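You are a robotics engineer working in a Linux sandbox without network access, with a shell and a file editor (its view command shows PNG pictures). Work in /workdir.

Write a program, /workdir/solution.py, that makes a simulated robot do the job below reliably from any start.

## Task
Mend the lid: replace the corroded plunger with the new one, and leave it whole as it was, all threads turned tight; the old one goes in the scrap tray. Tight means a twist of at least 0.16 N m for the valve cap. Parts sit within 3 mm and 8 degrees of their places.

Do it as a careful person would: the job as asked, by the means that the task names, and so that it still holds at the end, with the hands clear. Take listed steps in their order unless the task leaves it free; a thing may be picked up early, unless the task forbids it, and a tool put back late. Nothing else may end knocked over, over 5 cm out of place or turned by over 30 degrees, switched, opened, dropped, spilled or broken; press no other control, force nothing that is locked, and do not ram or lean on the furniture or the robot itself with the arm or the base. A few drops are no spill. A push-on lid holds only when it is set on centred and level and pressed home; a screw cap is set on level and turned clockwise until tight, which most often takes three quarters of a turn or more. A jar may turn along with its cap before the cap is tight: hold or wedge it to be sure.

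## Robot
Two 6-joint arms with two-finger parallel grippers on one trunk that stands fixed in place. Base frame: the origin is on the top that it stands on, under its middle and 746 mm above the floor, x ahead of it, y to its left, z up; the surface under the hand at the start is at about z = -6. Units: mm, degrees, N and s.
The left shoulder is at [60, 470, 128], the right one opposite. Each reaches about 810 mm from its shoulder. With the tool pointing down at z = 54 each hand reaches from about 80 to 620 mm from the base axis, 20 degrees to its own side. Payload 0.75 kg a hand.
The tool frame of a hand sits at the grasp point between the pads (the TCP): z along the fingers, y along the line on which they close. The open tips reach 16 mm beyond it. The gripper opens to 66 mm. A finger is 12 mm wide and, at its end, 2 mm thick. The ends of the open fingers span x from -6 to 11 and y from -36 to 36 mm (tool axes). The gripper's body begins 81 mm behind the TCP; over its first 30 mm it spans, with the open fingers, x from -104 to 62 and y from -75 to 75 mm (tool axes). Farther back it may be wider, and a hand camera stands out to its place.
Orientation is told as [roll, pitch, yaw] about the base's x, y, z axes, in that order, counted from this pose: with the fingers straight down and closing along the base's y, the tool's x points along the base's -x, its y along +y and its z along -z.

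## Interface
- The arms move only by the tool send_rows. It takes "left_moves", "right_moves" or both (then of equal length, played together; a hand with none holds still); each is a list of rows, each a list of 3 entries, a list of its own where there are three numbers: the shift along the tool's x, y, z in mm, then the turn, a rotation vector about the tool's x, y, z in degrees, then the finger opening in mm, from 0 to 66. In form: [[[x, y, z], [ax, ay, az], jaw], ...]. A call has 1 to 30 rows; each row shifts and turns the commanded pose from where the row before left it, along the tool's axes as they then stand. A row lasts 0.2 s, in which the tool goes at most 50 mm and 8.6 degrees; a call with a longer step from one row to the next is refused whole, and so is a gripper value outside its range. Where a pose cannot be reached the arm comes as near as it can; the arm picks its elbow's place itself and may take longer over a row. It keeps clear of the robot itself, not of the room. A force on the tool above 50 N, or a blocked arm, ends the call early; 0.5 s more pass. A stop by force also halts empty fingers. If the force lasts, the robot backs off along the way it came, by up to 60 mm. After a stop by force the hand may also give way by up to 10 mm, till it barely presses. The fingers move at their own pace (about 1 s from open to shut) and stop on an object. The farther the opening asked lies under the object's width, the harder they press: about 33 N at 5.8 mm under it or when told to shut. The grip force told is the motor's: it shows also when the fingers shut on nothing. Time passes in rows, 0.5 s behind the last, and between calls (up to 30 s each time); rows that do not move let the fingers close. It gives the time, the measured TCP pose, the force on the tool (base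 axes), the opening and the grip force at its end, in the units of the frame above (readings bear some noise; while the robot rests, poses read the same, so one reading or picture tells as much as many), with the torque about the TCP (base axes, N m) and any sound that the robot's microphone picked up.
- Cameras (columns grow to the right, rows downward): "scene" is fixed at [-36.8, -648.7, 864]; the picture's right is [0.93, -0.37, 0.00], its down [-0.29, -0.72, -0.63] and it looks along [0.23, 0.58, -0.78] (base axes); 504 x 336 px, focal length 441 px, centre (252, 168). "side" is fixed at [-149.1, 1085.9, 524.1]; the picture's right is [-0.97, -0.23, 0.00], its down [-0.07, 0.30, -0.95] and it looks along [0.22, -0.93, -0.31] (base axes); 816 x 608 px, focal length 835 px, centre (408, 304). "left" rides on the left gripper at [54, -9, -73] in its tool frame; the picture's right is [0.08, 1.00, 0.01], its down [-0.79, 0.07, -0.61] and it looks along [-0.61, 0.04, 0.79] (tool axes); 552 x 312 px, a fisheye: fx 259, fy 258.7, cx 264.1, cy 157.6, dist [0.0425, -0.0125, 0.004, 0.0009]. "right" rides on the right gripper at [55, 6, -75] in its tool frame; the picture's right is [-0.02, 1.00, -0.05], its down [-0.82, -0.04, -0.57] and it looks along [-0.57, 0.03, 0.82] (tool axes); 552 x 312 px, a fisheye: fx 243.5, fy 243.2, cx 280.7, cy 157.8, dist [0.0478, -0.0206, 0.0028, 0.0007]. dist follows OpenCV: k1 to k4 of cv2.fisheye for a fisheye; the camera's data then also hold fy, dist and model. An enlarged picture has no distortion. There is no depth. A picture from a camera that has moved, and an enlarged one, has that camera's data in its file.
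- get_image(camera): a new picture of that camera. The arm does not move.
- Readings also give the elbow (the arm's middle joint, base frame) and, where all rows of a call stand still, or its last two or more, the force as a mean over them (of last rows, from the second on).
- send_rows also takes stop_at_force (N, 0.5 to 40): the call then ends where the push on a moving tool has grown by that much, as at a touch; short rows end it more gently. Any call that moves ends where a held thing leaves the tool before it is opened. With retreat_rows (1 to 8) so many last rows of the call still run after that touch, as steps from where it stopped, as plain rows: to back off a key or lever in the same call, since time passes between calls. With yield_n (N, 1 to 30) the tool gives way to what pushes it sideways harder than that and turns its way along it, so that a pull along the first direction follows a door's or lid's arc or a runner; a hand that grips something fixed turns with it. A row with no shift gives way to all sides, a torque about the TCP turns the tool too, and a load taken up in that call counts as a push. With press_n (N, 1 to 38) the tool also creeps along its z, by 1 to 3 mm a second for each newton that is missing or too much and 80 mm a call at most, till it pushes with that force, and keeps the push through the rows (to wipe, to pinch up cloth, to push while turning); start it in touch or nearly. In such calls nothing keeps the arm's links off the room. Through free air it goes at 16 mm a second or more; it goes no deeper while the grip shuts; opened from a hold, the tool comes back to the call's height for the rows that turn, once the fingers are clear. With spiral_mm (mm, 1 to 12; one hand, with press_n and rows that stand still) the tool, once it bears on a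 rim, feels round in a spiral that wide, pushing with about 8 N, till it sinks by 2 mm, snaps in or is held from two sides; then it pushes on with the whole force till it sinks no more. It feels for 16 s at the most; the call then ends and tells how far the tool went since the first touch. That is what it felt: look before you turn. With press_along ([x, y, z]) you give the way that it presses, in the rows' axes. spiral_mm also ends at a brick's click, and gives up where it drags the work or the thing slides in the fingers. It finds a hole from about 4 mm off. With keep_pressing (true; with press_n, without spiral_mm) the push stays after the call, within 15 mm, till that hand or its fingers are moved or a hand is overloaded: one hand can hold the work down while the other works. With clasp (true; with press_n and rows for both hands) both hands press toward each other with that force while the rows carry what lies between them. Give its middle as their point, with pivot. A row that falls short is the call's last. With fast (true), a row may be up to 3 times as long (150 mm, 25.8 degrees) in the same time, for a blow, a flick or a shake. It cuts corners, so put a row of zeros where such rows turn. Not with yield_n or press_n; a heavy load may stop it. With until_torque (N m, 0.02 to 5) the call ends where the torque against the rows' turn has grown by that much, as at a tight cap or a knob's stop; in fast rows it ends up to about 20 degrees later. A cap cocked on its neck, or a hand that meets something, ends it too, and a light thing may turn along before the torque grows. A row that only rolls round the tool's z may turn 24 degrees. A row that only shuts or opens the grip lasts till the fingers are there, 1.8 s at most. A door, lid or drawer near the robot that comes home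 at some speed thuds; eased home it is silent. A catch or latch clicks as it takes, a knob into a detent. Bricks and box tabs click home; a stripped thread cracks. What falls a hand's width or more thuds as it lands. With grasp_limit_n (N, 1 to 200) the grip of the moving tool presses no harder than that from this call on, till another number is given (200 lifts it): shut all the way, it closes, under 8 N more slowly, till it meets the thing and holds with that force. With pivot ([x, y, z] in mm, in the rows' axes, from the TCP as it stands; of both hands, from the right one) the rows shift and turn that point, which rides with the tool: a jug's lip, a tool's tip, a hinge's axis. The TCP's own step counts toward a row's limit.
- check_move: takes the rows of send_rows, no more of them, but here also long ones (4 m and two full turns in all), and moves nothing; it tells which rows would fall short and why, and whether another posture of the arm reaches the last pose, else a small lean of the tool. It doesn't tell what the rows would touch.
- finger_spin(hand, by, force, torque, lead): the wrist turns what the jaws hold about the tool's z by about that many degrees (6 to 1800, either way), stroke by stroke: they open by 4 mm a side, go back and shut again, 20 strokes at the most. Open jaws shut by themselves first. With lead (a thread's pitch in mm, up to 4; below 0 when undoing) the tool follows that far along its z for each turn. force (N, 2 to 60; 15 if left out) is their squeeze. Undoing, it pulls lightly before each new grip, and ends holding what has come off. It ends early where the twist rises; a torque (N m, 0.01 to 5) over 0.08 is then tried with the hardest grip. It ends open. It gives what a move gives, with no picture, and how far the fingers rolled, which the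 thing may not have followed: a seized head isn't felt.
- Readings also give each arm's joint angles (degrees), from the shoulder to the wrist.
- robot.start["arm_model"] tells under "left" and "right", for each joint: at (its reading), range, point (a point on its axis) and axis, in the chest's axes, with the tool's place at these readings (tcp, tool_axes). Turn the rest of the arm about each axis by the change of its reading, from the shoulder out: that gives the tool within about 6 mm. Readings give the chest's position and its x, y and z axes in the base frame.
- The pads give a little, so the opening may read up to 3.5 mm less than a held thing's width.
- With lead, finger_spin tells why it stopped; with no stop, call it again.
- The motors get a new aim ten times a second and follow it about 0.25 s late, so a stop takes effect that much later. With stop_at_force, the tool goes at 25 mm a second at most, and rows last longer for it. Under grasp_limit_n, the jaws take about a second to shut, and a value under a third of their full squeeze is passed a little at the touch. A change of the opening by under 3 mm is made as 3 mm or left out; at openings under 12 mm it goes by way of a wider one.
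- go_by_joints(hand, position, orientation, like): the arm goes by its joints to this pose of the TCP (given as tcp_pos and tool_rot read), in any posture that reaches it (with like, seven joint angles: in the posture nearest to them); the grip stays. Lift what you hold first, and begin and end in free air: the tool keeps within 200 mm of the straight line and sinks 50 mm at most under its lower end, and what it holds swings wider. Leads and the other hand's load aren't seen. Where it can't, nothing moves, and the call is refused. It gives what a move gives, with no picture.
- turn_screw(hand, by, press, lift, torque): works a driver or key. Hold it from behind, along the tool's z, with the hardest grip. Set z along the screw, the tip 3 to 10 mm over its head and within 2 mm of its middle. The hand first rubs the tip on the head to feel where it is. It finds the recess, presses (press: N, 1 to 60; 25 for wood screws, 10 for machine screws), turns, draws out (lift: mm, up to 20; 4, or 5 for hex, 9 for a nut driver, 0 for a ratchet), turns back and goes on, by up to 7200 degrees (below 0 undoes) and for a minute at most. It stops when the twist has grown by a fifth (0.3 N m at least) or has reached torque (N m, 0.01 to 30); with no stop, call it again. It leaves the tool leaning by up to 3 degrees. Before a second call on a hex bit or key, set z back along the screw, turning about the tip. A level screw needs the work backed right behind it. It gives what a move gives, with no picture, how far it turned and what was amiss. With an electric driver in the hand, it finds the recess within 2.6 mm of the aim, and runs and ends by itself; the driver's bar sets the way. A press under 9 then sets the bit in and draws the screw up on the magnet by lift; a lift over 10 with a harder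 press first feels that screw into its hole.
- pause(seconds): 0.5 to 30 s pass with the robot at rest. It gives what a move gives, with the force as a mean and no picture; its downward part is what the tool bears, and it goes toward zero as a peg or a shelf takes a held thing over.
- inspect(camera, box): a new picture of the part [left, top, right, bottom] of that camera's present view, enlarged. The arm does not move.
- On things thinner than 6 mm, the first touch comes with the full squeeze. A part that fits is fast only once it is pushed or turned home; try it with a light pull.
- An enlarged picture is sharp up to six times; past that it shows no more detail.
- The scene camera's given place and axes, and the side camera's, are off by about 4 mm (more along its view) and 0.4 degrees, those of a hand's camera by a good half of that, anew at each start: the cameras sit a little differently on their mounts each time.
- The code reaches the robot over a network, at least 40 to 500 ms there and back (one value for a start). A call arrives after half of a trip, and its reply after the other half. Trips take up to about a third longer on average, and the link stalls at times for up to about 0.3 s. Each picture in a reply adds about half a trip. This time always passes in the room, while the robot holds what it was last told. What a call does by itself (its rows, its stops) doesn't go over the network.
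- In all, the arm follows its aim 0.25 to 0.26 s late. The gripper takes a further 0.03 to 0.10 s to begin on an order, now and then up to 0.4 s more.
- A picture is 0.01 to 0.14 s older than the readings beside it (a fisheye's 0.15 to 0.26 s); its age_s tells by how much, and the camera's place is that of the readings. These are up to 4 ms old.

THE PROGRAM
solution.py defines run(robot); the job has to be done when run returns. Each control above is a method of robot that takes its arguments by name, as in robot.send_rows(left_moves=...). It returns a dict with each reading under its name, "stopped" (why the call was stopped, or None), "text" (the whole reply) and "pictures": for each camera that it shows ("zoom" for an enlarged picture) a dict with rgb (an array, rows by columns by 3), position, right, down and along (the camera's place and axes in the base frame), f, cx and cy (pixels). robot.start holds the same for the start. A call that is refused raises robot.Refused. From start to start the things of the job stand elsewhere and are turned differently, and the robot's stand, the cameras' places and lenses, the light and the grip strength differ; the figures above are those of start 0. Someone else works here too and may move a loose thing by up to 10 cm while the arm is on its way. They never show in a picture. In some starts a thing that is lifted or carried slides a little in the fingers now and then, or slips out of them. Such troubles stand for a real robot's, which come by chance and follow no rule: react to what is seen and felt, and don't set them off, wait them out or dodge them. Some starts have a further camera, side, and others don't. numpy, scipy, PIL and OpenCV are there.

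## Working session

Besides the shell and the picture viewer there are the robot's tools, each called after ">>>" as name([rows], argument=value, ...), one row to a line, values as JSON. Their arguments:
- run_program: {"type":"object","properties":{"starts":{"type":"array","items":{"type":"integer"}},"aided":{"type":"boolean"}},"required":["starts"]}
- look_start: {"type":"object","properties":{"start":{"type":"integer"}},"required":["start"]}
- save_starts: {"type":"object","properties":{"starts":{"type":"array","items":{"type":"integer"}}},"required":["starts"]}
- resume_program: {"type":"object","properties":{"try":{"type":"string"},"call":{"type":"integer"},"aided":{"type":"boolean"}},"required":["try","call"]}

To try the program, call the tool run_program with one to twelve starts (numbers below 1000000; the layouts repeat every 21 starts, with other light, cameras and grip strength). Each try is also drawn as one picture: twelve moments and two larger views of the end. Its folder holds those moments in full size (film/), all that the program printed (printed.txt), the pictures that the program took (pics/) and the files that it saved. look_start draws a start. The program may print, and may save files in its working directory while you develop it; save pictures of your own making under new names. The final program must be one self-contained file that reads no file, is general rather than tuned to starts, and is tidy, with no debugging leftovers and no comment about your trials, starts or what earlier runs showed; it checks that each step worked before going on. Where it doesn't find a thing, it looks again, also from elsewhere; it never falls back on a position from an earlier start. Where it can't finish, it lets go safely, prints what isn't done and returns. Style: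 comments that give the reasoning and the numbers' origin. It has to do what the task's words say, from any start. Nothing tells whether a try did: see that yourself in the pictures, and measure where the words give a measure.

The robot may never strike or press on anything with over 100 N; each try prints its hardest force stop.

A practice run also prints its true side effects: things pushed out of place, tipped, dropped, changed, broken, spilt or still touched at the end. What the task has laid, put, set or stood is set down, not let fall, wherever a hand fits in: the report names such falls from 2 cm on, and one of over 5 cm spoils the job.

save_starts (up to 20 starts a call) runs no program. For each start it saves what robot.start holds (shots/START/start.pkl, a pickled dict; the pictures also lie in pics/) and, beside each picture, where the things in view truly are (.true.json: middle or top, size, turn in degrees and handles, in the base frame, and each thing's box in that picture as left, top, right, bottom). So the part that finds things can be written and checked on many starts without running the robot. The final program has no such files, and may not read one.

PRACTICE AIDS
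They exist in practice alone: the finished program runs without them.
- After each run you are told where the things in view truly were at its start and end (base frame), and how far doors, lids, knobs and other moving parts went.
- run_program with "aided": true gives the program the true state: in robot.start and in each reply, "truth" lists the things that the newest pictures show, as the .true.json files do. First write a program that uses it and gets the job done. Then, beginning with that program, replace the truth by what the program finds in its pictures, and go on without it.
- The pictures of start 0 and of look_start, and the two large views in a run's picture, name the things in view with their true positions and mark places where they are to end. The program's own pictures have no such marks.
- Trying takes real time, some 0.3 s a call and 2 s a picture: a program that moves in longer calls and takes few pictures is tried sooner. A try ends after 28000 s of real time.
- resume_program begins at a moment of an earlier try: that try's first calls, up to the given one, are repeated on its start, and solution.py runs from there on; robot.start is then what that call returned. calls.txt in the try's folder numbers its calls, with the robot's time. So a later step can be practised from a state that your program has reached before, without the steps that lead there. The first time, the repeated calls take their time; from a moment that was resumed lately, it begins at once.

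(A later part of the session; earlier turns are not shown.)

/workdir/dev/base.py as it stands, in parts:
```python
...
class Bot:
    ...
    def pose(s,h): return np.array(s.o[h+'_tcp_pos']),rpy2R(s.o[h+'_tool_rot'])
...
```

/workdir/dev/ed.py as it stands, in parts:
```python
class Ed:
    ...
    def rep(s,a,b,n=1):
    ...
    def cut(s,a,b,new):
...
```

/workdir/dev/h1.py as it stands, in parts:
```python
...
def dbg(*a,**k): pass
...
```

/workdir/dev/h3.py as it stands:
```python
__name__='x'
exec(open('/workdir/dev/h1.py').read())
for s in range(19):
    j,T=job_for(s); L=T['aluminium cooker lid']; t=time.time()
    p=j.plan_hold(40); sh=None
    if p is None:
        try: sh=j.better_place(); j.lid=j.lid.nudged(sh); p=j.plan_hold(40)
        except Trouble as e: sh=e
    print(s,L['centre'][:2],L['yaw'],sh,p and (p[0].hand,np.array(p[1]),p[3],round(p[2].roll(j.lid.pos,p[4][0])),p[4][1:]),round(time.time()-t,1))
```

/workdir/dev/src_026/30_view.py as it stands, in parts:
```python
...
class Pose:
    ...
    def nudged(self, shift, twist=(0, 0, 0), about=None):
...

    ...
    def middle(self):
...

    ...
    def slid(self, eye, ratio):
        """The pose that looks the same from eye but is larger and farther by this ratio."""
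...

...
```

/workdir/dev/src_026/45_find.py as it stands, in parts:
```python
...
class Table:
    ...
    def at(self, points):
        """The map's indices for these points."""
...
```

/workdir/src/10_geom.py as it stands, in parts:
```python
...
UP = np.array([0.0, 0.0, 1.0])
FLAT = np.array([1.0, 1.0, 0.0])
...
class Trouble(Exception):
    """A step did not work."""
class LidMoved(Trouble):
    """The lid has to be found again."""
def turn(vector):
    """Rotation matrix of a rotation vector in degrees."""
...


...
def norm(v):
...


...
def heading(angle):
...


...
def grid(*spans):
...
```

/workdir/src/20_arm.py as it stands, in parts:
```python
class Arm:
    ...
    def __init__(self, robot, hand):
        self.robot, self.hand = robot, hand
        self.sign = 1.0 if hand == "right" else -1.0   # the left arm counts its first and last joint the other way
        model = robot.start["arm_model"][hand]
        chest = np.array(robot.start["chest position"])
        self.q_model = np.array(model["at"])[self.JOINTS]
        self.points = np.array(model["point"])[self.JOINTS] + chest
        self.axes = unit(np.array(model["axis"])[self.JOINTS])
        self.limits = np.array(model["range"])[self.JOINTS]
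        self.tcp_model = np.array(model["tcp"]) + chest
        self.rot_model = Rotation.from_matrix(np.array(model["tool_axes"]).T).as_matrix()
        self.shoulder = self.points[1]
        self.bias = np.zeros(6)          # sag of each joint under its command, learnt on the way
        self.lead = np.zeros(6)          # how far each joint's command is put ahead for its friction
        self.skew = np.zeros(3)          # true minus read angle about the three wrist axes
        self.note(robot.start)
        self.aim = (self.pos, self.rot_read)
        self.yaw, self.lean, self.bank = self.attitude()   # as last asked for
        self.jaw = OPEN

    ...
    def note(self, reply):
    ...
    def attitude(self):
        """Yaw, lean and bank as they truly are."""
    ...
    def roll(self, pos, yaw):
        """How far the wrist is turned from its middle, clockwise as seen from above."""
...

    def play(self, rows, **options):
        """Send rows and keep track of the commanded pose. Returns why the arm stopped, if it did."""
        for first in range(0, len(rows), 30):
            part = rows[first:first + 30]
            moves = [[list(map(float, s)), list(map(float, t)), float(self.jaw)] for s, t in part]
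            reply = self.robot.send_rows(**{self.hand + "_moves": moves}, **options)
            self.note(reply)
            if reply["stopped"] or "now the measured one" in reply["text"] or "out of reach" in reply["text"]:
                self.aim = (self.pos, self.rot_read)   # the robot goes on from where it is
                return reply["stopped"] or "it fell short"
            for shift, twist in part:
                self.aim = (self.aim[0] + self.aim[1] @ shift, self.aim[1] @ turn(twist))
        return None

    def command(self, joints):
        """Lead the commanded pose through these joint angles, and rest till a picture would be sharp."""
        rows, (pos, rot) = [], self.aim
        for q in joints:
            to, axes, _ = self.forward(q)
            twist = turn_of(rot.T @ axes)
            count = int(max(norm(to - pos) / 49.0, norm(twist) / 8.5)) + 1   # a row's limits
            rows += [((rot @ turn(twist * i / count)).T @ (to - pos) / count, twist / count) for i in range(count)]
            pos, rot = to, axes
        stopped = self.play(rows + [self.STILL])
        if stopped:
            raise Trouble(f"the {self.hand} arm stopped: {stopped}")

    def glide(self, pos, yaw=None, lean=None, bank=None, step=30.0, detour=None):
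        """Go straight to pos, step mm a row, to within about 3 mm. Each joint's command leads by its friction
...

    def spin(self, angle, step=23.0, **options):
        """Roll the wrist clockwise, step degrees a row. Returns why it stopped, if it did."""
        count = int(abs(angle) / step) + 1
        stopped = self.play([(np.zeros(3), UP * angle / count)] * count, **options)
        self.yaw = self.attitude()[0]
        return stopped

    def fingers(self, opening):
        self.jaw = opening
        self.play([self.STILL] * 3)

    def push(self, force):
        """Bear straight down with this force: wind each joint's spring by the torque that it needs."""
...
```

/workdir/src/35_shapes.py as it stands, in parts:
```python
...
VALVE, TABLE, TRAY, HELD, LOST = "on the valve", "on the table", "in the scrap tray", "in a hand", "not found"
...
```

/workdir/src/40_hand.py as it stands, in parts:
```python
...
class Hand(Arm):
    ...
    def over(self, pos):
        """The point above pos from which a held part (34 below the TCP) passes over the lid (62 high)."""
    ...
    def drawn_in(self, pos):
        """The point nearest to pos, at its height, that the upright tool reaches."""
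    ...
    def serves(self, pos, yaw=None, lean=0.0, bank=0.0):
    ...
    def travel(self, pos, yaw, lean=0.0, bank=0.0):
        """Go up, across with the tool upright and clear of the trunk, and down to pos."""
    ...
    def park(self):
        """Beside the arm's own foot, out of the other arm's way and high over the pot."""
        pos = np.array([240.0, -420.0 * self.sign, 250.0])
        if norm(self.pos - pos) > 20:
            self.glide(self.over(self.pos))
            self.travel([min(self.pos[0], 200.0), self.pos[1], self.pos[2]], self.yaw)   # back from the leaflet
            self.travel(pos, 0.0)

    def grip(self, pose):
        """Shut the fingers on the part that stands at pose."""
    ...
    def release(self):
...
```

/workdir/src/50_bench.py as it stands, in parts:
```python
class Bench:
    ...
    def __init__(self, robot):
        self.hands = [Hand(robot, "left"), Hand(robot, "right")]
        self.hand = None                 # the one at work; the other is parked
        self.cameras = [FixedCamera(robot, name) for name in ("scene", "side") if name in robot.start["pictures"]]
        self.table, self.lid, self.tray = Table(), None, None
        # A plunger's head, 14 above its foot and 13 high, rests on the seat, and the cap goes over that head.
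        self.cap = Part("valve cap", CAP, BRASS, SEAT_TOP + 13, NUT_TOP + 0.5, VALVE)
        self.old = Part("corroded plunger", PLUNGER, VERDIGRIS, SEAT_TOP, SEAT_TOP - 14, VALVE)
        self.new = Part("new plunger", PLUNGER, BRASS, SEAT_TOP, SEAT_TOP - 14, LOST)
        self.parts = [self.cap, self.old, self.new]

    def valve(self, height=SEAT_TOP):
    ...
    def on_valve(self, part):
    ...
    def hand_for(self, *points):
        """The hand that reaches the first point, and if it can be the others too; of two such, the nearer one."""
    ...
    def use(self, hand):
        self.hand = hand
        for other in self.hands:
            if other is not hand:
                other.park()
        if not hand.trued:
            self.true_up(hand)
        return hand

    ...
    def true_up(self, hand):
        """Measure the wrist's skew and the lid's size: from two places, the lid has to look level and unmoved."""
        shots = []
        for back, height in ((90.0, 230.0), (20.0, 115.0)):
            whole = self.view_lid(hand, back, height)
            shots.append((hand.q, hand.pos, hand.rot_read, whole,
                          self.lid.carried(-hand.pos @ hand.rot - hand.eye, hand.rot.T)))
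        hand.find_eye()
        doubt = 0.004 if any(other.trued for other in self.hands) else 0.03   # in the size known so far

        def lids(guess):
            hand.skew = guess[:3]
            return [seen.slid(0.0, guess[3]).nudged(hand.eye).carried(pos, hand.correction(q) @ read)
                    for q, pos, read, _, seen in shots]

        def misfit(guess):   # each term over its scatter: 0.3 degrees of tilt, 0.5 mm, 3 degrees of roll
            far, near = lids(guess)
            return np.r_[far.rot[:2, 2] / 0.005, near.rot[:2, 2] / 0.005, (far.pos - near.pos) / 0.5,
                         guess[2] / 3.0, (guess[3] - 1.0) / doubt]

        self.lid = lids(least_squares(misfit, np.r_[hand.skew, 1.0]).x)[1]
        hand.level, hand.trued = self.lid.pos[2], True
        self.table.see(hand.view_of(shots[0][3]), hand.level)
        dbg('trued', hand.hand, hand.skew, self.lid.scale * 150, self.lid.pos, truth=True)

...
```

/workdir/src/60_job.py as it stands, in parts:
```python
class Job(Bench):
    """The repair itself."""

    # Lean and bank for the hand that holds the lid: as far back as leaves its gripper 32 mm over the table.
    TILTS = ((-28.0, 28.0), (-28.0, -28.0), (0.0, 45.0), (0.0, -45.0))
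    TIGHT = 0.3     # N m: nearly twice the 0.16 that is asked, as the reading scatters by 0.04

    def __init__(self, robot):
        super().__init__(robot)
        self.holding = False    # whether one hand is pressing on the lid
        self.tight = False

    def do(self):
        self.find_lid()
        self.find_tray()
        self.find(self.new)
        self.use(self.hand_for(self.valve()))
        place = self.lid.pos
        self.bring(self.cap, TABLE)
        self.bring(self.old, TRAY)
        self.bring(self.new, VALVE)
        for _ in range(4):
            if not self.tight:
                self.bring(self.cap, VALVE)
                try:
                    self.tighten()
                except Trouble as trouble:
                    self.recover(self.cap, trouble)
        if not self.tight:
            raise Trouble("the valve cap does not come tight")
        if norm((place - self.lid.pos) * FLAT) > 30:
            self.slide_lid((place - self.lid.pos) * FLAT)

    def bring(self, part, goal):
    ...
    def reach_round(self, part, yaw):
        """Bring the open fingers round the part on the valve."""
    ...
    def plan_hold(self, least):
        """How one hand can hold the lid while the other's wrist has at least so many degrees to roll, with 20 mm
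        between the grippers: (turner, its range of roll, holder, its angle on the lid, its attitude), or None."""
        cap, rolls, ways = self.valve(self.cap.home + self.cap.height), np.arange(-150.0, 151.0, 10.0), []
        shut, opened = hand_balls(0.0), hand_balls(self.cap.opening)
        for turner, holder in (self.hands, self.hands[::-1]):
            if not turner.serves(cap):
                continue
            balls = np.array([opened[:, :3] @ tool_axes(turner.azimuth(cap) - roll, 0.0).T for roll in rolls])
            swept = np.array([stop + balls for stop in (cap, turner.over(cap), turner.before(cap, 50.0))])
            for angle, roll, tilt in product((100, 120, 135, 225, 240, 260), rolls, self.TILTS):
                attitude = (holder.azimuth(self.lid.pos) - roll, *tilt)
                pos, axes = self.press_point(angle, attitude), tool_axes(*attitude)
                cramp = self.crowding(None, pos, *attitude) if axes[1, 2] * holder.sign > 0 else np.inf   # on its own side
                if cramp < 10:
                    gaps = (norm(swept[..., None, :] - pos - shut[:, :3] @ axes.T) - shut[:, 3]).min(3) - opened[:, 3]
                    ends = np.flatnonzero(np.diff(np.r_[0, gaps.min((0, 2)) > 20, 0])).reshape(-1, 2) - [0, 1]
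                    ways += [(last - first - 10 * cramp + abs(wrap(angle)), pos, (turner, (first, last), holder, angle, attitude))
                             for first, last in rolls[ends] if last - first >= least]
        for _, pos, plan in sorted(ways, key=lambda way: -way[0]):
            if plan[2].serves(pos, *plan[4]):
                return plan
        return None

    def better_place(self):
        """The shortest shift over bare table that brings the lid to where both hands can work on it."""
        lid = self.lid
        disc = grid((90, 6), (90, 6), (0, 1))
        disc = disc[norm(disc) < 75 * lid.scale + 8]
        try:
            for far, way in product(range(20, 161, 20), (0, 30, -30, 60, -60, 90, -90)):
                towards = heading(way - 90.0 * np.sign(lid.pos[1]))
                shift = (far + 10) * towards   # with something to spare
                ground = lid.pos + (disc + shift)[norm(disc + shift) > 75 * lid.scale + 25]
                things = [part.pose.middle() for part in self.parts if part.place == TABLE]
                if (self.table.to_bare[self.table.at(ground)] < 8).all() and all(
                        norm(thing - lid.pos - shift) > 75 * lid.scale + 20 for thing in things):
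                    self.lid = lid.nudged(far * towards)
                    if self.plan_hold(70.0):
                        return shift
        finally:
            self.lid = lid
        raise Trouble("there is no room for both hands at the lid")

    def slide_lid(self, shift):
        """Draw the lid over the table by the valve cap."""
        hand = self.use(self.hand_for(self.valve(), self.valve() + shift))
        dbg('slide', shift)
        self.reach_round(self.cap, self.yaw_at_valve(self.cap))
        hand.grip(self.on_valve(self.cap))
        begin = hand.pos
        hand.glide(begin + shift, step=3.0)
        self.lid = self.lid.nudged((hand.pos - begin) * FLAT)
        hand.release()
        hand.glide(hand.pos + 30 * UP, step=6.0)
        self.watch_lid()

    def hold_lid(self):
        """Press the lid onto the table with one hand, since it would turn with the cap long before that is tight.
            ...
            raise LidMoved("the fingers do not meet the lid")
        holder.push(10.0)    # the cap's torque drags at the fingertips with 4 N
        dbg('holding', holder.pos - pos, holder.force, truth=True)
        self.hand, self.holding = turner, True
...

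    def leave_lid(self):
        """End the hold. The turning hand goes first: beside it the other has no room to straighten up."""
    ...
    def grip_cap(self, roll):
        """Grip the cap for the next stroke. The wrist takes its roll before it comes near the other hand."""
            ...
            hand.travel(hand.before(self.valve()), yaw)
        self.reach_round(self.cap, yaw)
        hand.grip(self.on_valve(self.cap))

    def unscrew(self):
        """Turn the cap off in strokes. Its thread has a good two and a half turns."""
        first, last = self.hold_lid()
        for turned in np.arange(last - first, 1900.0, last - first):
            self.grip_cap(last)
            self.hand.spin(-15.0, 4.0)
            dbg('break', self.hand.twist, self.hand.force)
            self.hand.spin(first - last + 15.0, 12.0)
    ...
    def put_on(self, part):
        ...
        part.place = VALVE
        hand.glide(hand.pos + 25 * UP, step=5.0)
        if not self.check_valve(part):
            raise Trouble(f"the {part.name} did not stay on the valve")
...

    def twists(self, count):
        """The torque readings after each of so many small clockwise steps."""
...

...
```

```bash
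cd /workdir && cat > /tmp/e.py <<'E'
exec(open('/workdir/dev/ed.py').read())
with Ed('20_arm.py') as e:
    e.rep('''        self.robot, self.hand = robot, hand
''','''        self.robot, self.hand, self.other = robot, hand, None
''')
    e.rep('''                self.aim = (self.pos, self.rot_read)   # the robot goes on from where it is
''','''                for arm in (self, self.other):   # both arms then go on from where they are
                    arm.aim = (arm.pos, arm.rot_read)
''')
    e.rep('''            self.note(reply)
''','''            self.note(reply)
            self.other.note(reply)
''')
    e.cut('''    def spin(''','''    def fingers(''','''    def spin(self, angle, step=23.0):
        """Roll the wrist clockwise, step degrees a row."""
        count = int(abs(angle) / step) + 1
        self.play([(np.zeros(3), UP * angle / count)] * count)
        self.yaw = self.attitude()[0]

''')
    e.rep('''    def play(self, rows, **options):
        """Send rows and keep track of the commanded pose. Returns why the arm stopped, if it did."""''','''    def play(self, rows):
        """Send rows and keep track of the commanded pose."""''')
    e.rep('''moves}, **options)''','''moves})''')
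    e.rep('''                return reply["stopped"] or "it fell short"
''','''                raise Trouble(reply["stopped"] or f"the {self.hand} arm fell short")
''')
    e.rep('''self.aim[1] @ turn(twist))
        return None
''','''self.aim[1] @ turn(twist))
''')
    e.rep('''        stopped = self.play(rows + [self.STILL])
        if stopped:
            raise Trouble(f"the {self.hand} arm stopped: {stopped}")
''','''        self.play(rows + [self.STILL])
''')
with Ed('40_hand.py') as e:
    e.rep('''            self.glide(self.over(self.pos))
            self.travel([min(self.pos[0], 200.0), self.pos[1], self.pos[2]], self.yaw)   # back from the leaflet
''','''            back = np.minimum(self.pos, [200.0, np.inf, np.inf])   # first away from the leaflet
            self.travel(self.drawn_in(self.over(back)), self.yaw)
''')
with Ed('50_bench.py') as e:
    e.rep('''        self.hand = None                 # the one at work; the other is parked
''','''        self.hands[0].other, self.hands[1].other = self.hands[::-1]
        self.hand = None                 # the one at work; the other is parked or holds the lid
''')
    e.rep('''        for other in self.hands:
            if other is not hand:
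                other.park()
        if not''','''        hand.other.park()
        if not''')
    e.rep("doubt = 0.004 if any(other.trued for other in self.hands) else","doubt = 0.004 if hand.other.trued else")
with Ed('60_job.py') as e:
    e.rep("TIGHT = 0.3     # N m: nearly twice the 0.16 that is asked, as the reading scatters by 0.04","TIGHT = 0.28    # N m: the 0.16 that is asked, and three times the 0.04 by which the reading scatters")
    e.rep('''        self.tight = False

    def do''','''        self.slid = np.zeros(3)   # how far the lid has been drawn from its place
        self.tight = False

    def do''')
    e.rep("self.holding = False    #","self.holding = False      #")
    e.rep('''        self.use(self.hand_for(self.valve()))
        place = self.lid.pos
''','')
    e.rep('''        if norm((place - self.lid.pos) * FLAT) > 30:
            self.slide_lid((place - self.lid.pos) * FLAT)
''','''        if self.slid.any():
            self.slide_lid(-self.slid)
''')
    e.rep('''        for turner, holder in (self.hands, self.hands[::-1]):
            if not turner.serves(cap):
                continue
''','''        for turner, holder in [(hand, hand.other) for hand in self.hands if hand.serves(cap)]:
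''')
    e.cut('''        lid = self.lid
        disc =''','''    def slide_lid''','''        lid, disc = self.lid, grid((108, 6), (108, 6), (0, 1))
        loose = [part.pose.middle() for part in self.parts if part.place == TABLE]

        def clear(shift, margin):
            ground = disc[norm(disc) < 75 * lid.scale + margin] + shift
            ground = lid.pos + ground[norm(ground) > 75 * lid.scale + 25]
            return (self.table.to_bare[self.table.at(ground)] < 8).all() and all(
                norm(point - lid.pos - shift) > 75 * lid.scale + 20 for point in loose)

        for margin, far, way in product((20, 8), range(20, 161, 20), (0, 20, -20, 40, -40, 60, -60, 90, -90)):
            towards = heading(way - 90.0 * np.sign(lid.pos[1]))
            if all(clear(along * towards, margin) for along in range(10, far + 11, 20)):
                self.lid = lid.nudged(far * towards)
                plan, self.lid = self.plan_hold(70.0), lid
                if plan:
                    return (far + 10) * towards   # with something to spare
        raise Trouble("there is no room for both hands at the lid")

''')
    e.rep('''        self.lid = self.lid.nudged((hand.pos - begin) * FLAT)
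''','''        self.lid, self.slid = self.lid.nudged((hand.pos - begin) * FLAT), self.slid + shift
''')
    e.rep('''        holder.push(10.0)    # the cap's torque drags at the fingertips with 4 N
''','''        holder.push(5.0)
''')
    e.rep('''        self.reach_round(self.cap, yaw)
        hand.grip(self.on_valve(self.cap))

    def unscrew''','''        self.reach_round(self.cap, yaw)
        # A tight cap drags at the other hand's fingertips with 4 N. While it is loose, less keeps the lid from creeping.
        press = 10.0 if self.cap.rise < 2.0 else 5.0
        hand.other.push(press)
        dbg('press', press, hand.other.force, hand.other.pos)
        if hand.other.force[2] < press / 2:
            raise LidMoved("the other hand has lost its hold on the lid")
        hand.grip(self.on_valve(self.cap))

    def unscrew''')
    e.cut('''    def twists(''','''        hand.glide(hand.pos + 25 * UP, step=5.0)
        self.leave_lid()''','''    def twist_after(self, angle):
        self.hand.spin(angle, 6.1)
        return self.hand.twist

    def takes_torque(self, last, idle):
        """One stroke up to the roll last, step by step, till the cap is tight. From the moment that it seats, its
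        torque grows by 0.02 N m a degree, hence the short steps. Where the pads slip first, a steady 0.21 will do."""
        hand, felt = self.hand, [0.0] * 10
        while (left := last - hand.roll(hand.pos, hand.yaw)) > 3.0:
            felt.append(self.twist_after(min(left, 12.0) if max(felt[-2:]) < 0.12 else 2.5) - idle)
            if np.median(felt[-3:]) > self.TIGHT or np.mean(felt[-10:]) > 0.21 < np.mean(felt[-4:]):
                dbg('felt', idle, [round(float(f), 2) for f in felt[10:]], truth=True)
                return True
        dbg('turn', idle, [round(float(f), 2) for f in felt[10:]], truth=True)
        return False

    def tighten(self):
        """Turn the cap on in strokes till it takes the torque, and see that it is right down on its nut."""
        first, last = self.hold_lid()
        hand = self.hand
        idle = np.median([self.twist_after(2.5) for _ in range(11)])   # the wrist's own friction
        for _ in range(int(1500 / (last - first)) + 2):   # it may take a whole turn to find its thread
            self.grip_cap(first)
            hand.push(3.0)
            tight = self.takes_torque(last, idle)
            hand.push(0.0)
            hand.release()
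            if tight:
                break
        else:
            raise Trouble("the valve cap does not take its thread")
''')
E
python /tmp/e.py && dev/build.sh && python dev/h3.py | grep -v None; grep -n "def sight" -A48 src/45_find.py; sed -n '/^339 /,/^532 /p' runs/027_start3/dbg.txt | cut -c1-150; python dev/show.py 3:339,342,348,355,361,330
```

```text
1665 solution.py
9 [132.0, 182.0] -69.0 [  0. -70.  -0.] ('right', array([-150.,  150.]), 225, 110, (-28.0, 28.0)) 5.8
60:def sight(view, part, scale, middle, half):
61-    """What may be the part, on its foot, head or side on the level of middle, as a list of (score, pose)."""
62-    centre = UP * part.height / 2 * scale
63-    ways = [(np.eye(3), centre[2]), (turn([180, 0, 0]), centre[2])]
64-    ways += [(turn(yaw * UP) @ turn([0, 90, 0]), part.radius * scale) for yaw in range(0, 360, 15)]
65-    step, sightings = part.radius / 6, []
66-    for point in blobs(view, part, middle + centre, half):
67-        poses = [Pose(part.shape, view.on_level(view.project(point), middle[2] + up) - rot @ centre, rot, scale)
68-                 for rot, up in ways]
69-        found = [pose.search(view, grid((7 * step, step), (7 * step, step), (0, 1)), step) for pose in poses]
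70-        fine, fitted = max(1.0, 0.4 * view.pixels_per_mm(point)), []
71-        for _, pose in found[:2] + sorted(found[2:], key=lambda pair: -pair[0])[:3]:
72-            pose = pose.fit(view, [3, 3, 0.5, 0, 0, 10], fine * np.array([3, 2, 1.5]))
73-            fitted.append((pose.score(view, 1.6 * fine) * tinted(view, pose, part.tint), pose))
74-        sightings.append(best(fitted))
75-    return sightings
76-
77-
78-def tray_in(view, level, lid):
79-    """The middle of the red tray, as far as the picture shows it, or None."""
80-    points = MIDDLE * FLAT + (level + 12) * UP + lattice((HALF[0], 3), (HALF[1], 3), (0, 1))   # at half its height
81-    view.hide(lid.hull())   # it mirrors the tray, and its brass looks reddish
82-    tones, seen = view.tones(points)
83-    red = seen & (tones @ RED > 0.37)   # log(red / green) is up to 0.2 on a brown table, and from 0.5 on the tray
84-    mask = cv2.morphologyEx(red.astype(np.uint8), cv2.MORPH_OPEN, np.ones((2, 2)))
85-    for contour in sorted(cv2.findContours(mask, cv2.RETR_EXTERNAL, cv2.CHAIN_APPROX_NONE)[0], key=len, reverse=True):
86-        inside = cv2.fillConvexPoly(np.zeros_like(mask), cv2.convexHull(contour), 1) > 0
87-        if 3000 < 9 * inside.sum() < 20000:   # it covers about 11000 square mm
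88-            return points[inside].mean(0) - 12 * UP
89-    return None
90-
91-
92-def distance_to(mask):
93-    return cv2.distanceTransform((~mask).astype(np.uint8), cv2.DIST_L2, 5)
94-
95-
96-class Table:
97-    """A map of where the table is bare, and of the room that this leaves for a hand."""
98-
99-    CELL = 3.0
100-
101-    def __init__(self):
102-        self.points = MIDDLE * FLAT + lattice((HALF[0] + 60, self.CELL), (HALF[1] + 60, self.CELL), (0, 1))
103-        self.bare = np.zeros(self.points.shape[:2], bool)
104-        self.to_thing = self.to_bare = self.to_tall = np.zeros(self.bare.shape)
105-
106-    def see(self, view, level, without=None):
107-        """Take in a picture: bare table has the table's colour and no edges. A close picture of a part
108-        overrules what was known, and that part (without) does not count as being in the way."""
339 488s spot valve cap 0.42 [ 291.8 -100.8    5.9] [-1.  -0.3  0. ] level -5.7 
340 488s plan 13.8 right -162.51 0.0 
342 491s spot valve cap 0.47 [ 292.9 -100.8    7.2] [ 1.   0.3 -0. ] level -5.7 
342 491s PRINT Trying again: the valve cap has moved 
344 496s == valve cap on the table -> on the valve 
344 496s plan 30.8 right 194.65 -20.0 
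348 501s spot valve cap 0.54 [291.7 -99.    7.7] [-0.9 -0.3  0. ] level -5.7 
349 501s plan 19.1 right 18.3 50.0 
355 517s spot valve cap 0.39 [297.8 -91.3   6.3] [ 1.   0.3 -0. ] level -5.7 
355 517s plan 23.8 right 194.63 -20.0 
361 532s spot valve cap 0.37 [293.1 -99.5   8.2] [ 1.   0.2 -0. ] level -5.7 
362 532s plan 20.8 right 194.05 -20.0 
364 535s spot valve cap 0.43 [291.6 -99.7   6.4] [-1.  -0.3  0. ] level -5.7 
364 535s PRINT Trying again: the valve cap has moved 
366 539s == valve cap on the table -> on the valve 
366 539s plan 14.9 right -163.5 0.0 
370 544s spot valve cap 0.38 [ 292.5 -101.8    7. ] [-1.  -0.2  0. ] level -5.7 
371 544s plan 17.6 right -165.54 0.0 
373 546s spot valve cap 0.51 [ 291.4 -100.9    5.7] [-1.  -0.3 -0. ] level -5.7 
387 564s grip 23.6 25.93 [27.9 -1.6  3.4] [-1.   0.1 -0. ] 
389 566s load [27.9 -0.   3.4] -> [28.2 -1.   5.4] [-57.    0.1] 0.56 [0.5 0.5 0.6 0.7 0.7 0.6 0.5 0.4 0.3 0.3 0.3] 
389 566s == valve cap in a hand -> on the valve 
389 566s spot for valve cap 2.3 (array([  53.9, -127.3,    9.4]), 209.18154453831139) -5.94 
394 574s load [28.2 -1.   5.4] -> [28.1 -0.9  5.4] [-57.    0.1] 0.54 [0.4 0.5 0.5 0.6 0.7 0.7 0.6 0.4 0.3 0.3 0.2] 
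410 593s touch [ 0.6 -0.4  1. ]   T: C[64,-123,8] y110 t93
414 600s spot valve cap 0.47 [  68.3 -120.2    7.3] [-0.9 -0.5  0. ] level -5.7   T: C[64,-123,6] y125 t88
414 600s == valve cap on the table -> on the valve 
414 600s plan 4.4 right 30.39 0.0 
419 611s spot valve cap 0.66 [  67.9 -121.9    7.1] [-0.9 -0.5  0. ] level -5.7 
420 611s plan 4.4 right 30.02 50.0 
425 620s spot valve cap 0.47 [  67.2 -109.4    7.7] [ 0.9  0.5 -0. ] level -5.7 
425 620s plan 12.3 right 31.16 0.0 
431 630s spot valve cap 0.57 [  68.1 -122.5    6.8] [-0.9 -0.5  0. ] level -5.7 
432 630s plan 4.4 right 30.33 50.0 
438 640s spot valve cap 0.44 [  68.2 -108.8    8.6] [-0.9 -0.5 -0. ] level -5.7 
438 640s plan 1.4 right 30.53 50.0 
440 642s spot valve cap 0.34 [  64.6 -111.5    8.4] [-0.9 -0.5 -0. ] level -5.7 
452 658s grip 24.7 25.28 [-9.7  1.3 24.1] [ 0.6  0.  -0.8] 
454 660s load [-9.7 -0.  24.1] -> [-7.2  0.3 21.2] [31.4  0.2] 0.87 [0.2 0.2 0.2 0.3 0.6 0.8 0.8 0.8 0.8 0.5 0.3] 
454 660s == valve cap in a hand -> on the valve 
454 660s spot for valve cap 2.16 (array([ 239.9, -122.2,   16. ]), 207.14034930475773) -33.28 
462 679s load [-7.2  0.3 21.2] -> [-7.6  0.2 20.3] [32.3  0.2] 0.93 [0.1 0.2 0.3 0.6 0.9 0.9 0.9 0.8 0.6 0.3 0.1] 
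475 695s touch [-0.1  1.8  1.3]   T: C[242,-126,9] y-6 t0
479 700s spot valve cap 0.72 [ 244.  -120.2   12.5] [-0. -0.  1.] level -5.7 
479 700s == valve cap on the table -> on the valve 
479 700s plan 4.2 right 60.0 0.0 
484 711s spot valve cap 0.49 [ 245.1 -126.8    9.9] [-0. -0.  1.] level -5.7 
485 711s plan 1.2 right 60.0 0.0 
487 714s spot valve cap 0.79 [ 244.2 -126.9    9.9] [-0.  0.  1.] level -5.7 
493 723s grip 24.3 25.11 [ 2.2  0.5 30.5] [-0.  0. -1.] 
495 725s load [ 2.2 -0.  30.5] -> [ 2.1 -0.  31.1] [-0.2 -0.2] 0.96 [0.3 0.4 0.4 0.5 0.6 0.9 0.5 0.4 0.3 0.2 0.2] 
495 725s == valve cap in a hand -> on the valve 
499 730s lid 0.9 0.83 valve [159.9 -66.   31.4] yaw -71.3 rise 0.0   T: C[159,-63,80] y43 t1
501 732s lid 0.89 0.88 valve [159.8 -66.   31. ] yaw -71.3 rise 0.0   T: C[159,-63,74] y43 t1
502 732s load [ 2.1 -0.  31.1] -> [ 2.1 -0.  31. ] [-0.1 -0.2] 0.94 [0.2 0.3 0.4 0.4 0.6 0.9 0.5 0.3 0.3 0.2 0.1] 
510 743s aligned [-0.6  0.4  0.4]   T: C[156,-66,62] y43 t1
528 763s down [-0.4  1.8  3. ]   T: L[146,-32,12] y-72 t0 C[157,-64,36] y42 t0 N[156,-64,30] y-122 t0
532 768s lid 0.9 0.38 valve [159.9 -64.3  31.1] yaw -70.6 rise 0.0   T: N[156,-64,30] y-123 t0
6
```

View /workdir/dev/a.png

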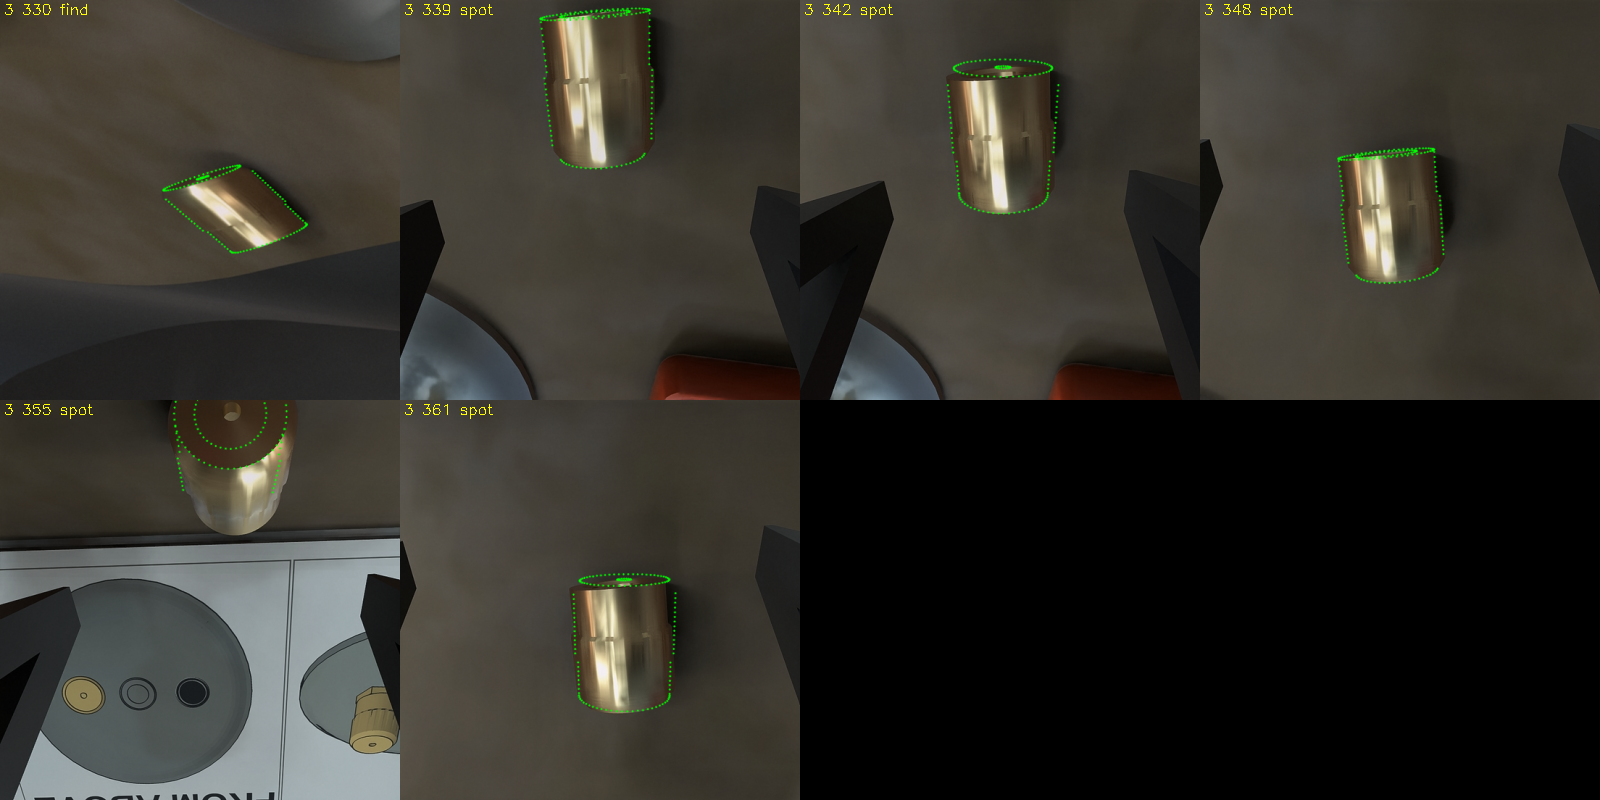

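```bash
cd /workdir && wc -l src/*.py && cat src/00*.py src/10_geom.py src/20_arm.py 2>/dev/null
```

```text
   87 src/10_geom.py
  213 src/20_arm.py
  221 src/30_view.py
   62 src/35_shapes.py
  142 src/40_hand.py
  138 src/45_find.py
  225 src/50_bench.py
  533 src/60_job.py
 1621 total
"""Mend the cooker lid: cap off, corroded plunger into the scrap tray, new plunger in, cap on and tight.

The fixed cameras only tell roughly where things are. Each grip and each fit is aimed with the hand's own
camera, by fitting the outline of the part to the edges in its picture. Units: mm, degrees, N and N m.
"""
from contextlib import suppress
from functools import cached_property
from itertools import product

import cv2
import numpy as np
from scipy.optimize import least_squares
from scipy.spatial.transform import Rotation

UP = np.array([0.0, 0.0, 1.0])
FLAT = np.array([1.0, 1.0, 0.0])
TOOL_DOWN = np.diag([-1.0, 1.0, -1.0])   # the tool's axes at roll = pitch = yaw = 0
OPEN = 66.0                              # widest opening of the fingers
TIP = 16.0                               # the fingertips reach this far beyond the TCP
MIDDLE = np.array([165.0, 0.0, -6.0])    # the table between the arms: its middle at the height that is given,
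HALF = (235.0, 440.0)                    # and its half size as far as the hands reach


class Trouble(Exception):
    """A step did not work."""


class LidMoved(Trouble):
    """The lid has to be found again."""


def turn(vector):
    """Rotation matrix of a rotation vector in degrees."""
    return cv2.Rodrigues(np.radians(np.asarray(vector, float)))[0]


def turn_of(matrix):
    """Rotation vector in degrees of a rotation matrix."""
    return Rotation.from_matrix(matrix).as_rotvec(degrees=True)


def norm(v):
    return np.linalg.norm(v, axis=-1)


def unit(v):
    return v / (norm(v)[..., None] + 1e-12)


def wrap(angle):
    return (angle + 180.0) % 360.0 - 180.0


def bearing(v):
    return float(np.degrees(np.arctan2(v[1], v[0])))


def heading(angle):
    a = np.radians(angle)
    return np.stack([np.cos(a), np.sin(a), 0.0 * a], -1)


def best(pairs):
    """The pair (score, thing) with the highest score."""
    return max(pairs, key=lambda pair: pair[0], default=(0.0, None))


def tool_axes(yaw, lean, bank=0.0):
    """lean swings the fingers forward, the camera's side down; only bank tilts the line on which they close."""
    return turn(yaw * UP) @ turn([bank, -lean, 0.0]) @ TOOL_DOWN


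def lean_for(axis):
    """The lean at which this direction, given in the tool's axes, points up."""
    return bearing([-axis[2], -axis[0]])


def lattice(*spans):
    """The points of a box about zero, given as (half size, step) for x, y and z."""
    ticks = [np.arange(-round(half / step), round(half / step) + 1) * float(step) for half, step in spans]
    return np.stack(np.meshgrid(*ticks, indexing="ij"), -1).squeeze()


def grid(*spans):
    return lattice(*spans).reshape(-1, 3)


class Arm:
    """One arm: its kinematics, and moves that allow for its soft, sticky joints."""

    JOINTS = [0, 1, 3, 4, 5, 6]          # the third of the seven listed joints is fixed
    # Measured: each joint trails its command by this many degrees before it slides ...
    BAND = np.array([0.35, 0.6, 0.35, 0.12, 0.15, 0.12])
    # ... and beyond that acts as a spring of this many N m per radian.
    SPRING = np.array([48.0, 134.0, 190.0, 48.0, 40.0, 30.0])
    WRIST, REACH = 200.0, 600.0          # from the TCP to the wrist, and from there to the shoulder (606 if straight)
    STILL = (np.zeros(3), np.zeros(3))

    def __init__(self, robot, hand):
        self.robot, self.hand, self.other = robot, hand, None
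        self.sign = 1.0 if hand == "right" else -1.0   # the left arm counts its first and last joint the other way
        model = robot.start["arm_model"][hand]
        chest = np.array(robot.start["chest position"])
        self.q_model = np.array(model["at"])[self.JOINTS]
        self.points = np.array(model["point"])[self.JOINTS] + chest
        self.axes = unit(np.array(model["axis"])[self.JOINTS])
        self.limits = np.array(model["range"])[self.JOINTS]
        self.tcp_model = np.array(model["tcp"]) + chest
        self.rot_model = Rotation.from_matrix(np.array(model["tool_axes"]).T).as_matrix()
        self.shoulder = self.points[1]
        self.bias = np.zeros(6)          # sag of each joint under its command, learnt on the way
        self.lead = np.zeros(6)          # how far each joint's command is put ahead for its friction
        self.skew = np.zeros(3)          # true minus read angle about the three wrist axes
        self.note(robot.start)
        self.aim = (self.pos, self.rot_read)
        self.yaw, self.lean, self.bank = self.attitude()   # as last asked for
        self.jaw = OPEN

    def forward(self, q):
        """TCP, tool axes and Jacobian (mm and degrees per degree) at the joint angles q."""
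        rot, shift, axes, points = np.eye(3), np.zeros(3), [], []
        for axis, point, angle in zip(self.axes, self.points, q - self.q_model):
            axes.append(rot @ axis)
            points.append(rot @ point + shift)
            step = turn(axis * angle)
            shift = shift + rot @ (point - step @ point)
            rot = rot @ step
        pos, axes = rot @ self.tcp_model + shift, np.array(axes)
        jacobian = np.vstack([np.radians(np.cross(axes, pos - np.array(points)).T), axes.T])
        return pos, rot @ self.rot_model, jacobian

    def inverse(self, pos, rot, q):
        q = np.array(q, float)
        for _ in range(30):
            at, axes, jacobian = self.forward(q)
            miss = np.r_[pos - at, turn_of(rot @ axes.T)]
            if abs(miss).max() < 2e-3:
                break
            step = np.linalg.solve(jacobian.T @ jacobian + 1e-4 * np.eye(6), jacobian.T @ miss)
            q += step * min(1.0, 20.0 / abs(step).max())
        return q

    def correction(self, q):
        """Rotation from the tool's axes as read to the true ones."""
        return turn(self.forward(q)[2][3:, 3:] @ self.skew)

    def note(self, reply):
        hand = self.hand
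        self.pos = np.array(reply[hand + "_tcp_pos"], float)
        self.rot_read = Rotation.from_euler("xyz", reply[hand + "_tool_rot"], degrees=True).as_matrix() @ TOOL_DOWN
        self.q = self.inverse(self.pos, self.rot_read, np.array(reply[hand + "_joint angles"])[self.JOINTS])
        self.width = reply[hand + "_gripper_width"]
        self.force = np.array(reply[hand + "_contact_force"])
        self.twist = reply[hand + "_moment"][2]

    @property
    def rot(self):
        return self.correction(self.q) @ self.rot_read

    def attitude(self):
        """Yaw, lean and bank as they truly are."""
        rot = self.rot
        tilt = unit(np.cross(rot[:, 2], UP)) * bearing([-rot[2, 2], norm(rot[:2, 2])])
        yaw = bearing(turn(-tilt) @ rot[:, 1]) - 90.0
        return yaw, -tilt @ heading(yaw + 90.0), tilt @ heading(yaw)

    def azimuth(self, pos):
        return bearing(pos - self.shoulder)

    def roll(self, pos, yaw):
        """How far the wrist is turned from its middle, clockwise as seen from above."""
        return wrap(self.azimuth(pos) - yaw)

    def posture(self, pos, axes, q):
        """Joint angles near q that truly give this pose, or None if it is out of reach."""
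        for _ in range(2):
            q = self.inverse(pos, self.correction(q).T @ axes, q)
        fine = norm(self.forward(q)[0] - pos) < 0.5 and (self.limits[:, 0] < q).all() and (q < self.limits[:, 1]).all()
        return q if fine else None

    def reaches(self, pos, yaw=None, lean=0.0, bank=0.0):
        """Whether the pose is in easy reach: elbow and wrist not stretched straight, and the roll off its stops."""
        yaw = self.azimuth(pos) if yaw is None else yaw
        axes = tool_axes(yaw, lean, bank)
        wrist = pos - self.WRIST * axes[:, 2]
        if not 180 < norm(wrist - self.shoulder) < self.REACH or abs(self.roll(pos, yaw)) > 155:
            return False
        if wrist[1] * self.sign > 0 and wrist[0] < 50:   # the trunk would be in the forearm's way
            return False
        q = self.posture(pos, axes, np.array([self.sign * self.azimuth(wrist), 20, 90, 0, 70, self.sign * self.roll(pos, yaw)]))
        return q is not None and abs(q[3]) < 100 and 25 < q[4] < 120 and abs(q[5]) < 165

    def play(self, rows):
        """Send rows and keep track of the commanded pose."""
        for first in range(0, len(rows), 30):
            part = rows[first:first + 30]
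            moves = [[list(map(float, s)), list(map(float, t)), float(self.jaw)] for s, t in part]
            reply = self.robot.send_rows(**{self.hand + "_moves": moves})
            self.note(reply)
            self.other.note(reply)
            if reply["stopped"] or "now the measured one" in reply["text"] or "out of reach" in reply["text"]:
                for arm in (self, self.other):   # both arms then go on from where they are
                    arm.aim = (arm.pos, arm.rot_read)
                raise Trouble(reply["stopped"] or f"the {self.hand} arm fell short")
            for shift, twist in part:
                self.aim = (self.aim[0] + self.aim[1] @ shift, self.aim[1] @ turn(twist))

    def command(self, joints):
        """Lead the commanded pose through these joint angles, and rest till a picture would be sharp."""
        rows, (pos, rot) = [], self.aim
        for q in joints:
            to, axes, _ = self.forward(q)
            twist = turn_of(rot.T @ axes)
            count = int(max(norm(to - pos) / 49.0, norm(twist) / 8.5)) + 1   # a row's limits
            rows += [((rot @ turn(twist * i / count)).T @ (to - pos) / count, twist / count) for i in range(count)]
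            pos, rot = to, axes
        self.play(rows + [self.STILL])

    def glide(self, pos, yaw=None, lean=None, bank=None, step=30.0, detour=None):
        """Go straight to pos, step mm a row, to within about 3 mm. Each joint's command leads by its friction
        band, so that the tool keeps to the line."""
        pos, begin, (yaw_now, *tilt_now) = np.array(pos, float), self.q, self.attitude()
        yaw, lean, bank = (old if new is None else new for old, new in zip((self.yaw, self.lean, self.bank), (yaw, lean, bank)))
        roll_now, roll, tilting = self.roll(self.pos, yaw_now), self.roll(pos, yaw), np.subtract((lean, bank), tilt_now)
        count = int(max(norm(pos - self.pos) / step, abs(roll - roll_now) / 7.0, norm(tilting) / 4.0)) + 1
        path, q = [], self.q
        for t in np.arange(1, count + 1) / count:
            point = self.pos + t * (pos - self.pos)
            point = detour(point) if detour else point
            axes = tool_axes(self.azimuth(point) - roll_now - t * (roll - roll_now), *(tilt_now + t * tilting))
            then = self.posture(point, axes, q)
            if then is None:
                raise Trouble(f"the {self.hand} arm does not reach {point.round()}")
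            self.lead = 0.9 * self.BAND * np.where(abs(then - q) * count > 0.04, np.sign(then - q), 0.0)
            path.append(then + self.bias + self.lead)
            q = then
        self.yaw, self.lean, self.bank = yaw, lean, bank
        self.command(path)
        slid = (self.q - begin) * np.sign(self.lead) > 0.5
        self.bias = np.where(slid, np.clip(self.bias + 0.7 * (q - self.q), -3.0, 3.0), self.bias)

    def shift(self, by):
        self.command([self.inverse(self.aim[0] + by, self.aim[1], self.q)])

    def nudge(self, pos, drop):
        """Sink by about drop, and steer towards the plumb line through pos.

        The robot follows small turns only in jumps of half a degree, so this is a pure shift. And the elbow
        must not turn back through its friction band: it bends as the tool sinks, and two to three times as
        fast as the tool comes in towards the shoulder."""
        out = heading(self.azimuth(pos))
        across = self.forward(self.q)[2][:3, 0]   # mm per degree of the first joint
        reach, swing = np.clip(0.7 * (pos - self.pos) @ out, -drop / 2, drop / 3), (pos - self.pos) @ unit(across)
        lead = 0.9 * self.BAND[0] * np.sign(swing) if abs(swing) > 0.4 else self.lead[0]
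        self.shift(reach * out - (drop + 1.5 * min(reach, 0.0)) * UP
                   + swing * unit(across) * (swing * lead > 0) + 0.85 * (lead - self.lead[0]) * across)
        self.lead[0] = lead

    def settle(self, pos, yaw=None, lean=None, within=0.8):
        """Come down onto pos from 12 mm above it, which leaves room to steer out what a glide is off."""
        for _ in range(3):
            self.glide(pos + 12.0 * UP + heading(self.azimuth(pos)), yaw, lean, step=10.0)
            for _ in range(10):
                if self.pos[2] > pos[2] + 1.0:
                    self.nudge(pos, np.clip(self.pos[2] - pos[2], 1.5, 3.5))
            dbg('settle', self.pos - pos, quiet=norm((self.pos - pos) * FLAT) < within and abs(self.pos - pos)[2] < 2)
            if norm((self.pos - pos) * FLAT) < within:
                break
            within += 0.2

    def lower(self, pos):
        """Sink to pos. Returns True if something holds the tool up: 6 mm of command, which in free air
        bring it down by 2 mm at least, then only make so soft an arm bear down with about 3 N."""
        heights = [np.inf, np.inf, self.pos[2]]
        while self.pos[2] > pos[2]:
            self.nudge((pos + self.pos) / 2 if heights[-2] - heights[-1] > 0.5 else self.pos, 2.0)
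            heights.append(self.pos[2])
            if heights[-4] - heights[-1] < 1.0:
                self.shift(5.0 * UP)
                return True
        return False

    def spin(self, angle, step=23.0):
        """Roll the wrist clockwise, step degrees a row."""
        count = int(abs(angle) / step) + 1
        self.play([(np.zeros(3), UP * angle / count)] * count)
        self.yaw = self.attitude()[0]

    def fingers(self, opening):
        self.jaw = opening
        self.play([self.STILL] * 3)

    def push(self, force):
        """Bear straight down with this force: wind each joint's spring by the torque that it needs."""
        torque = np.degrees(self.forward(self.q)[2][2]) / 1000.0 * -force
        now = self.inverse(*self.aim, self.q)
        then = self.q + self.bias + np.degrees(torque / self.SPRING)
        self.command([now + t * (then - now) for t in (0.25, 0.5, 0.75, 1.0)])
```

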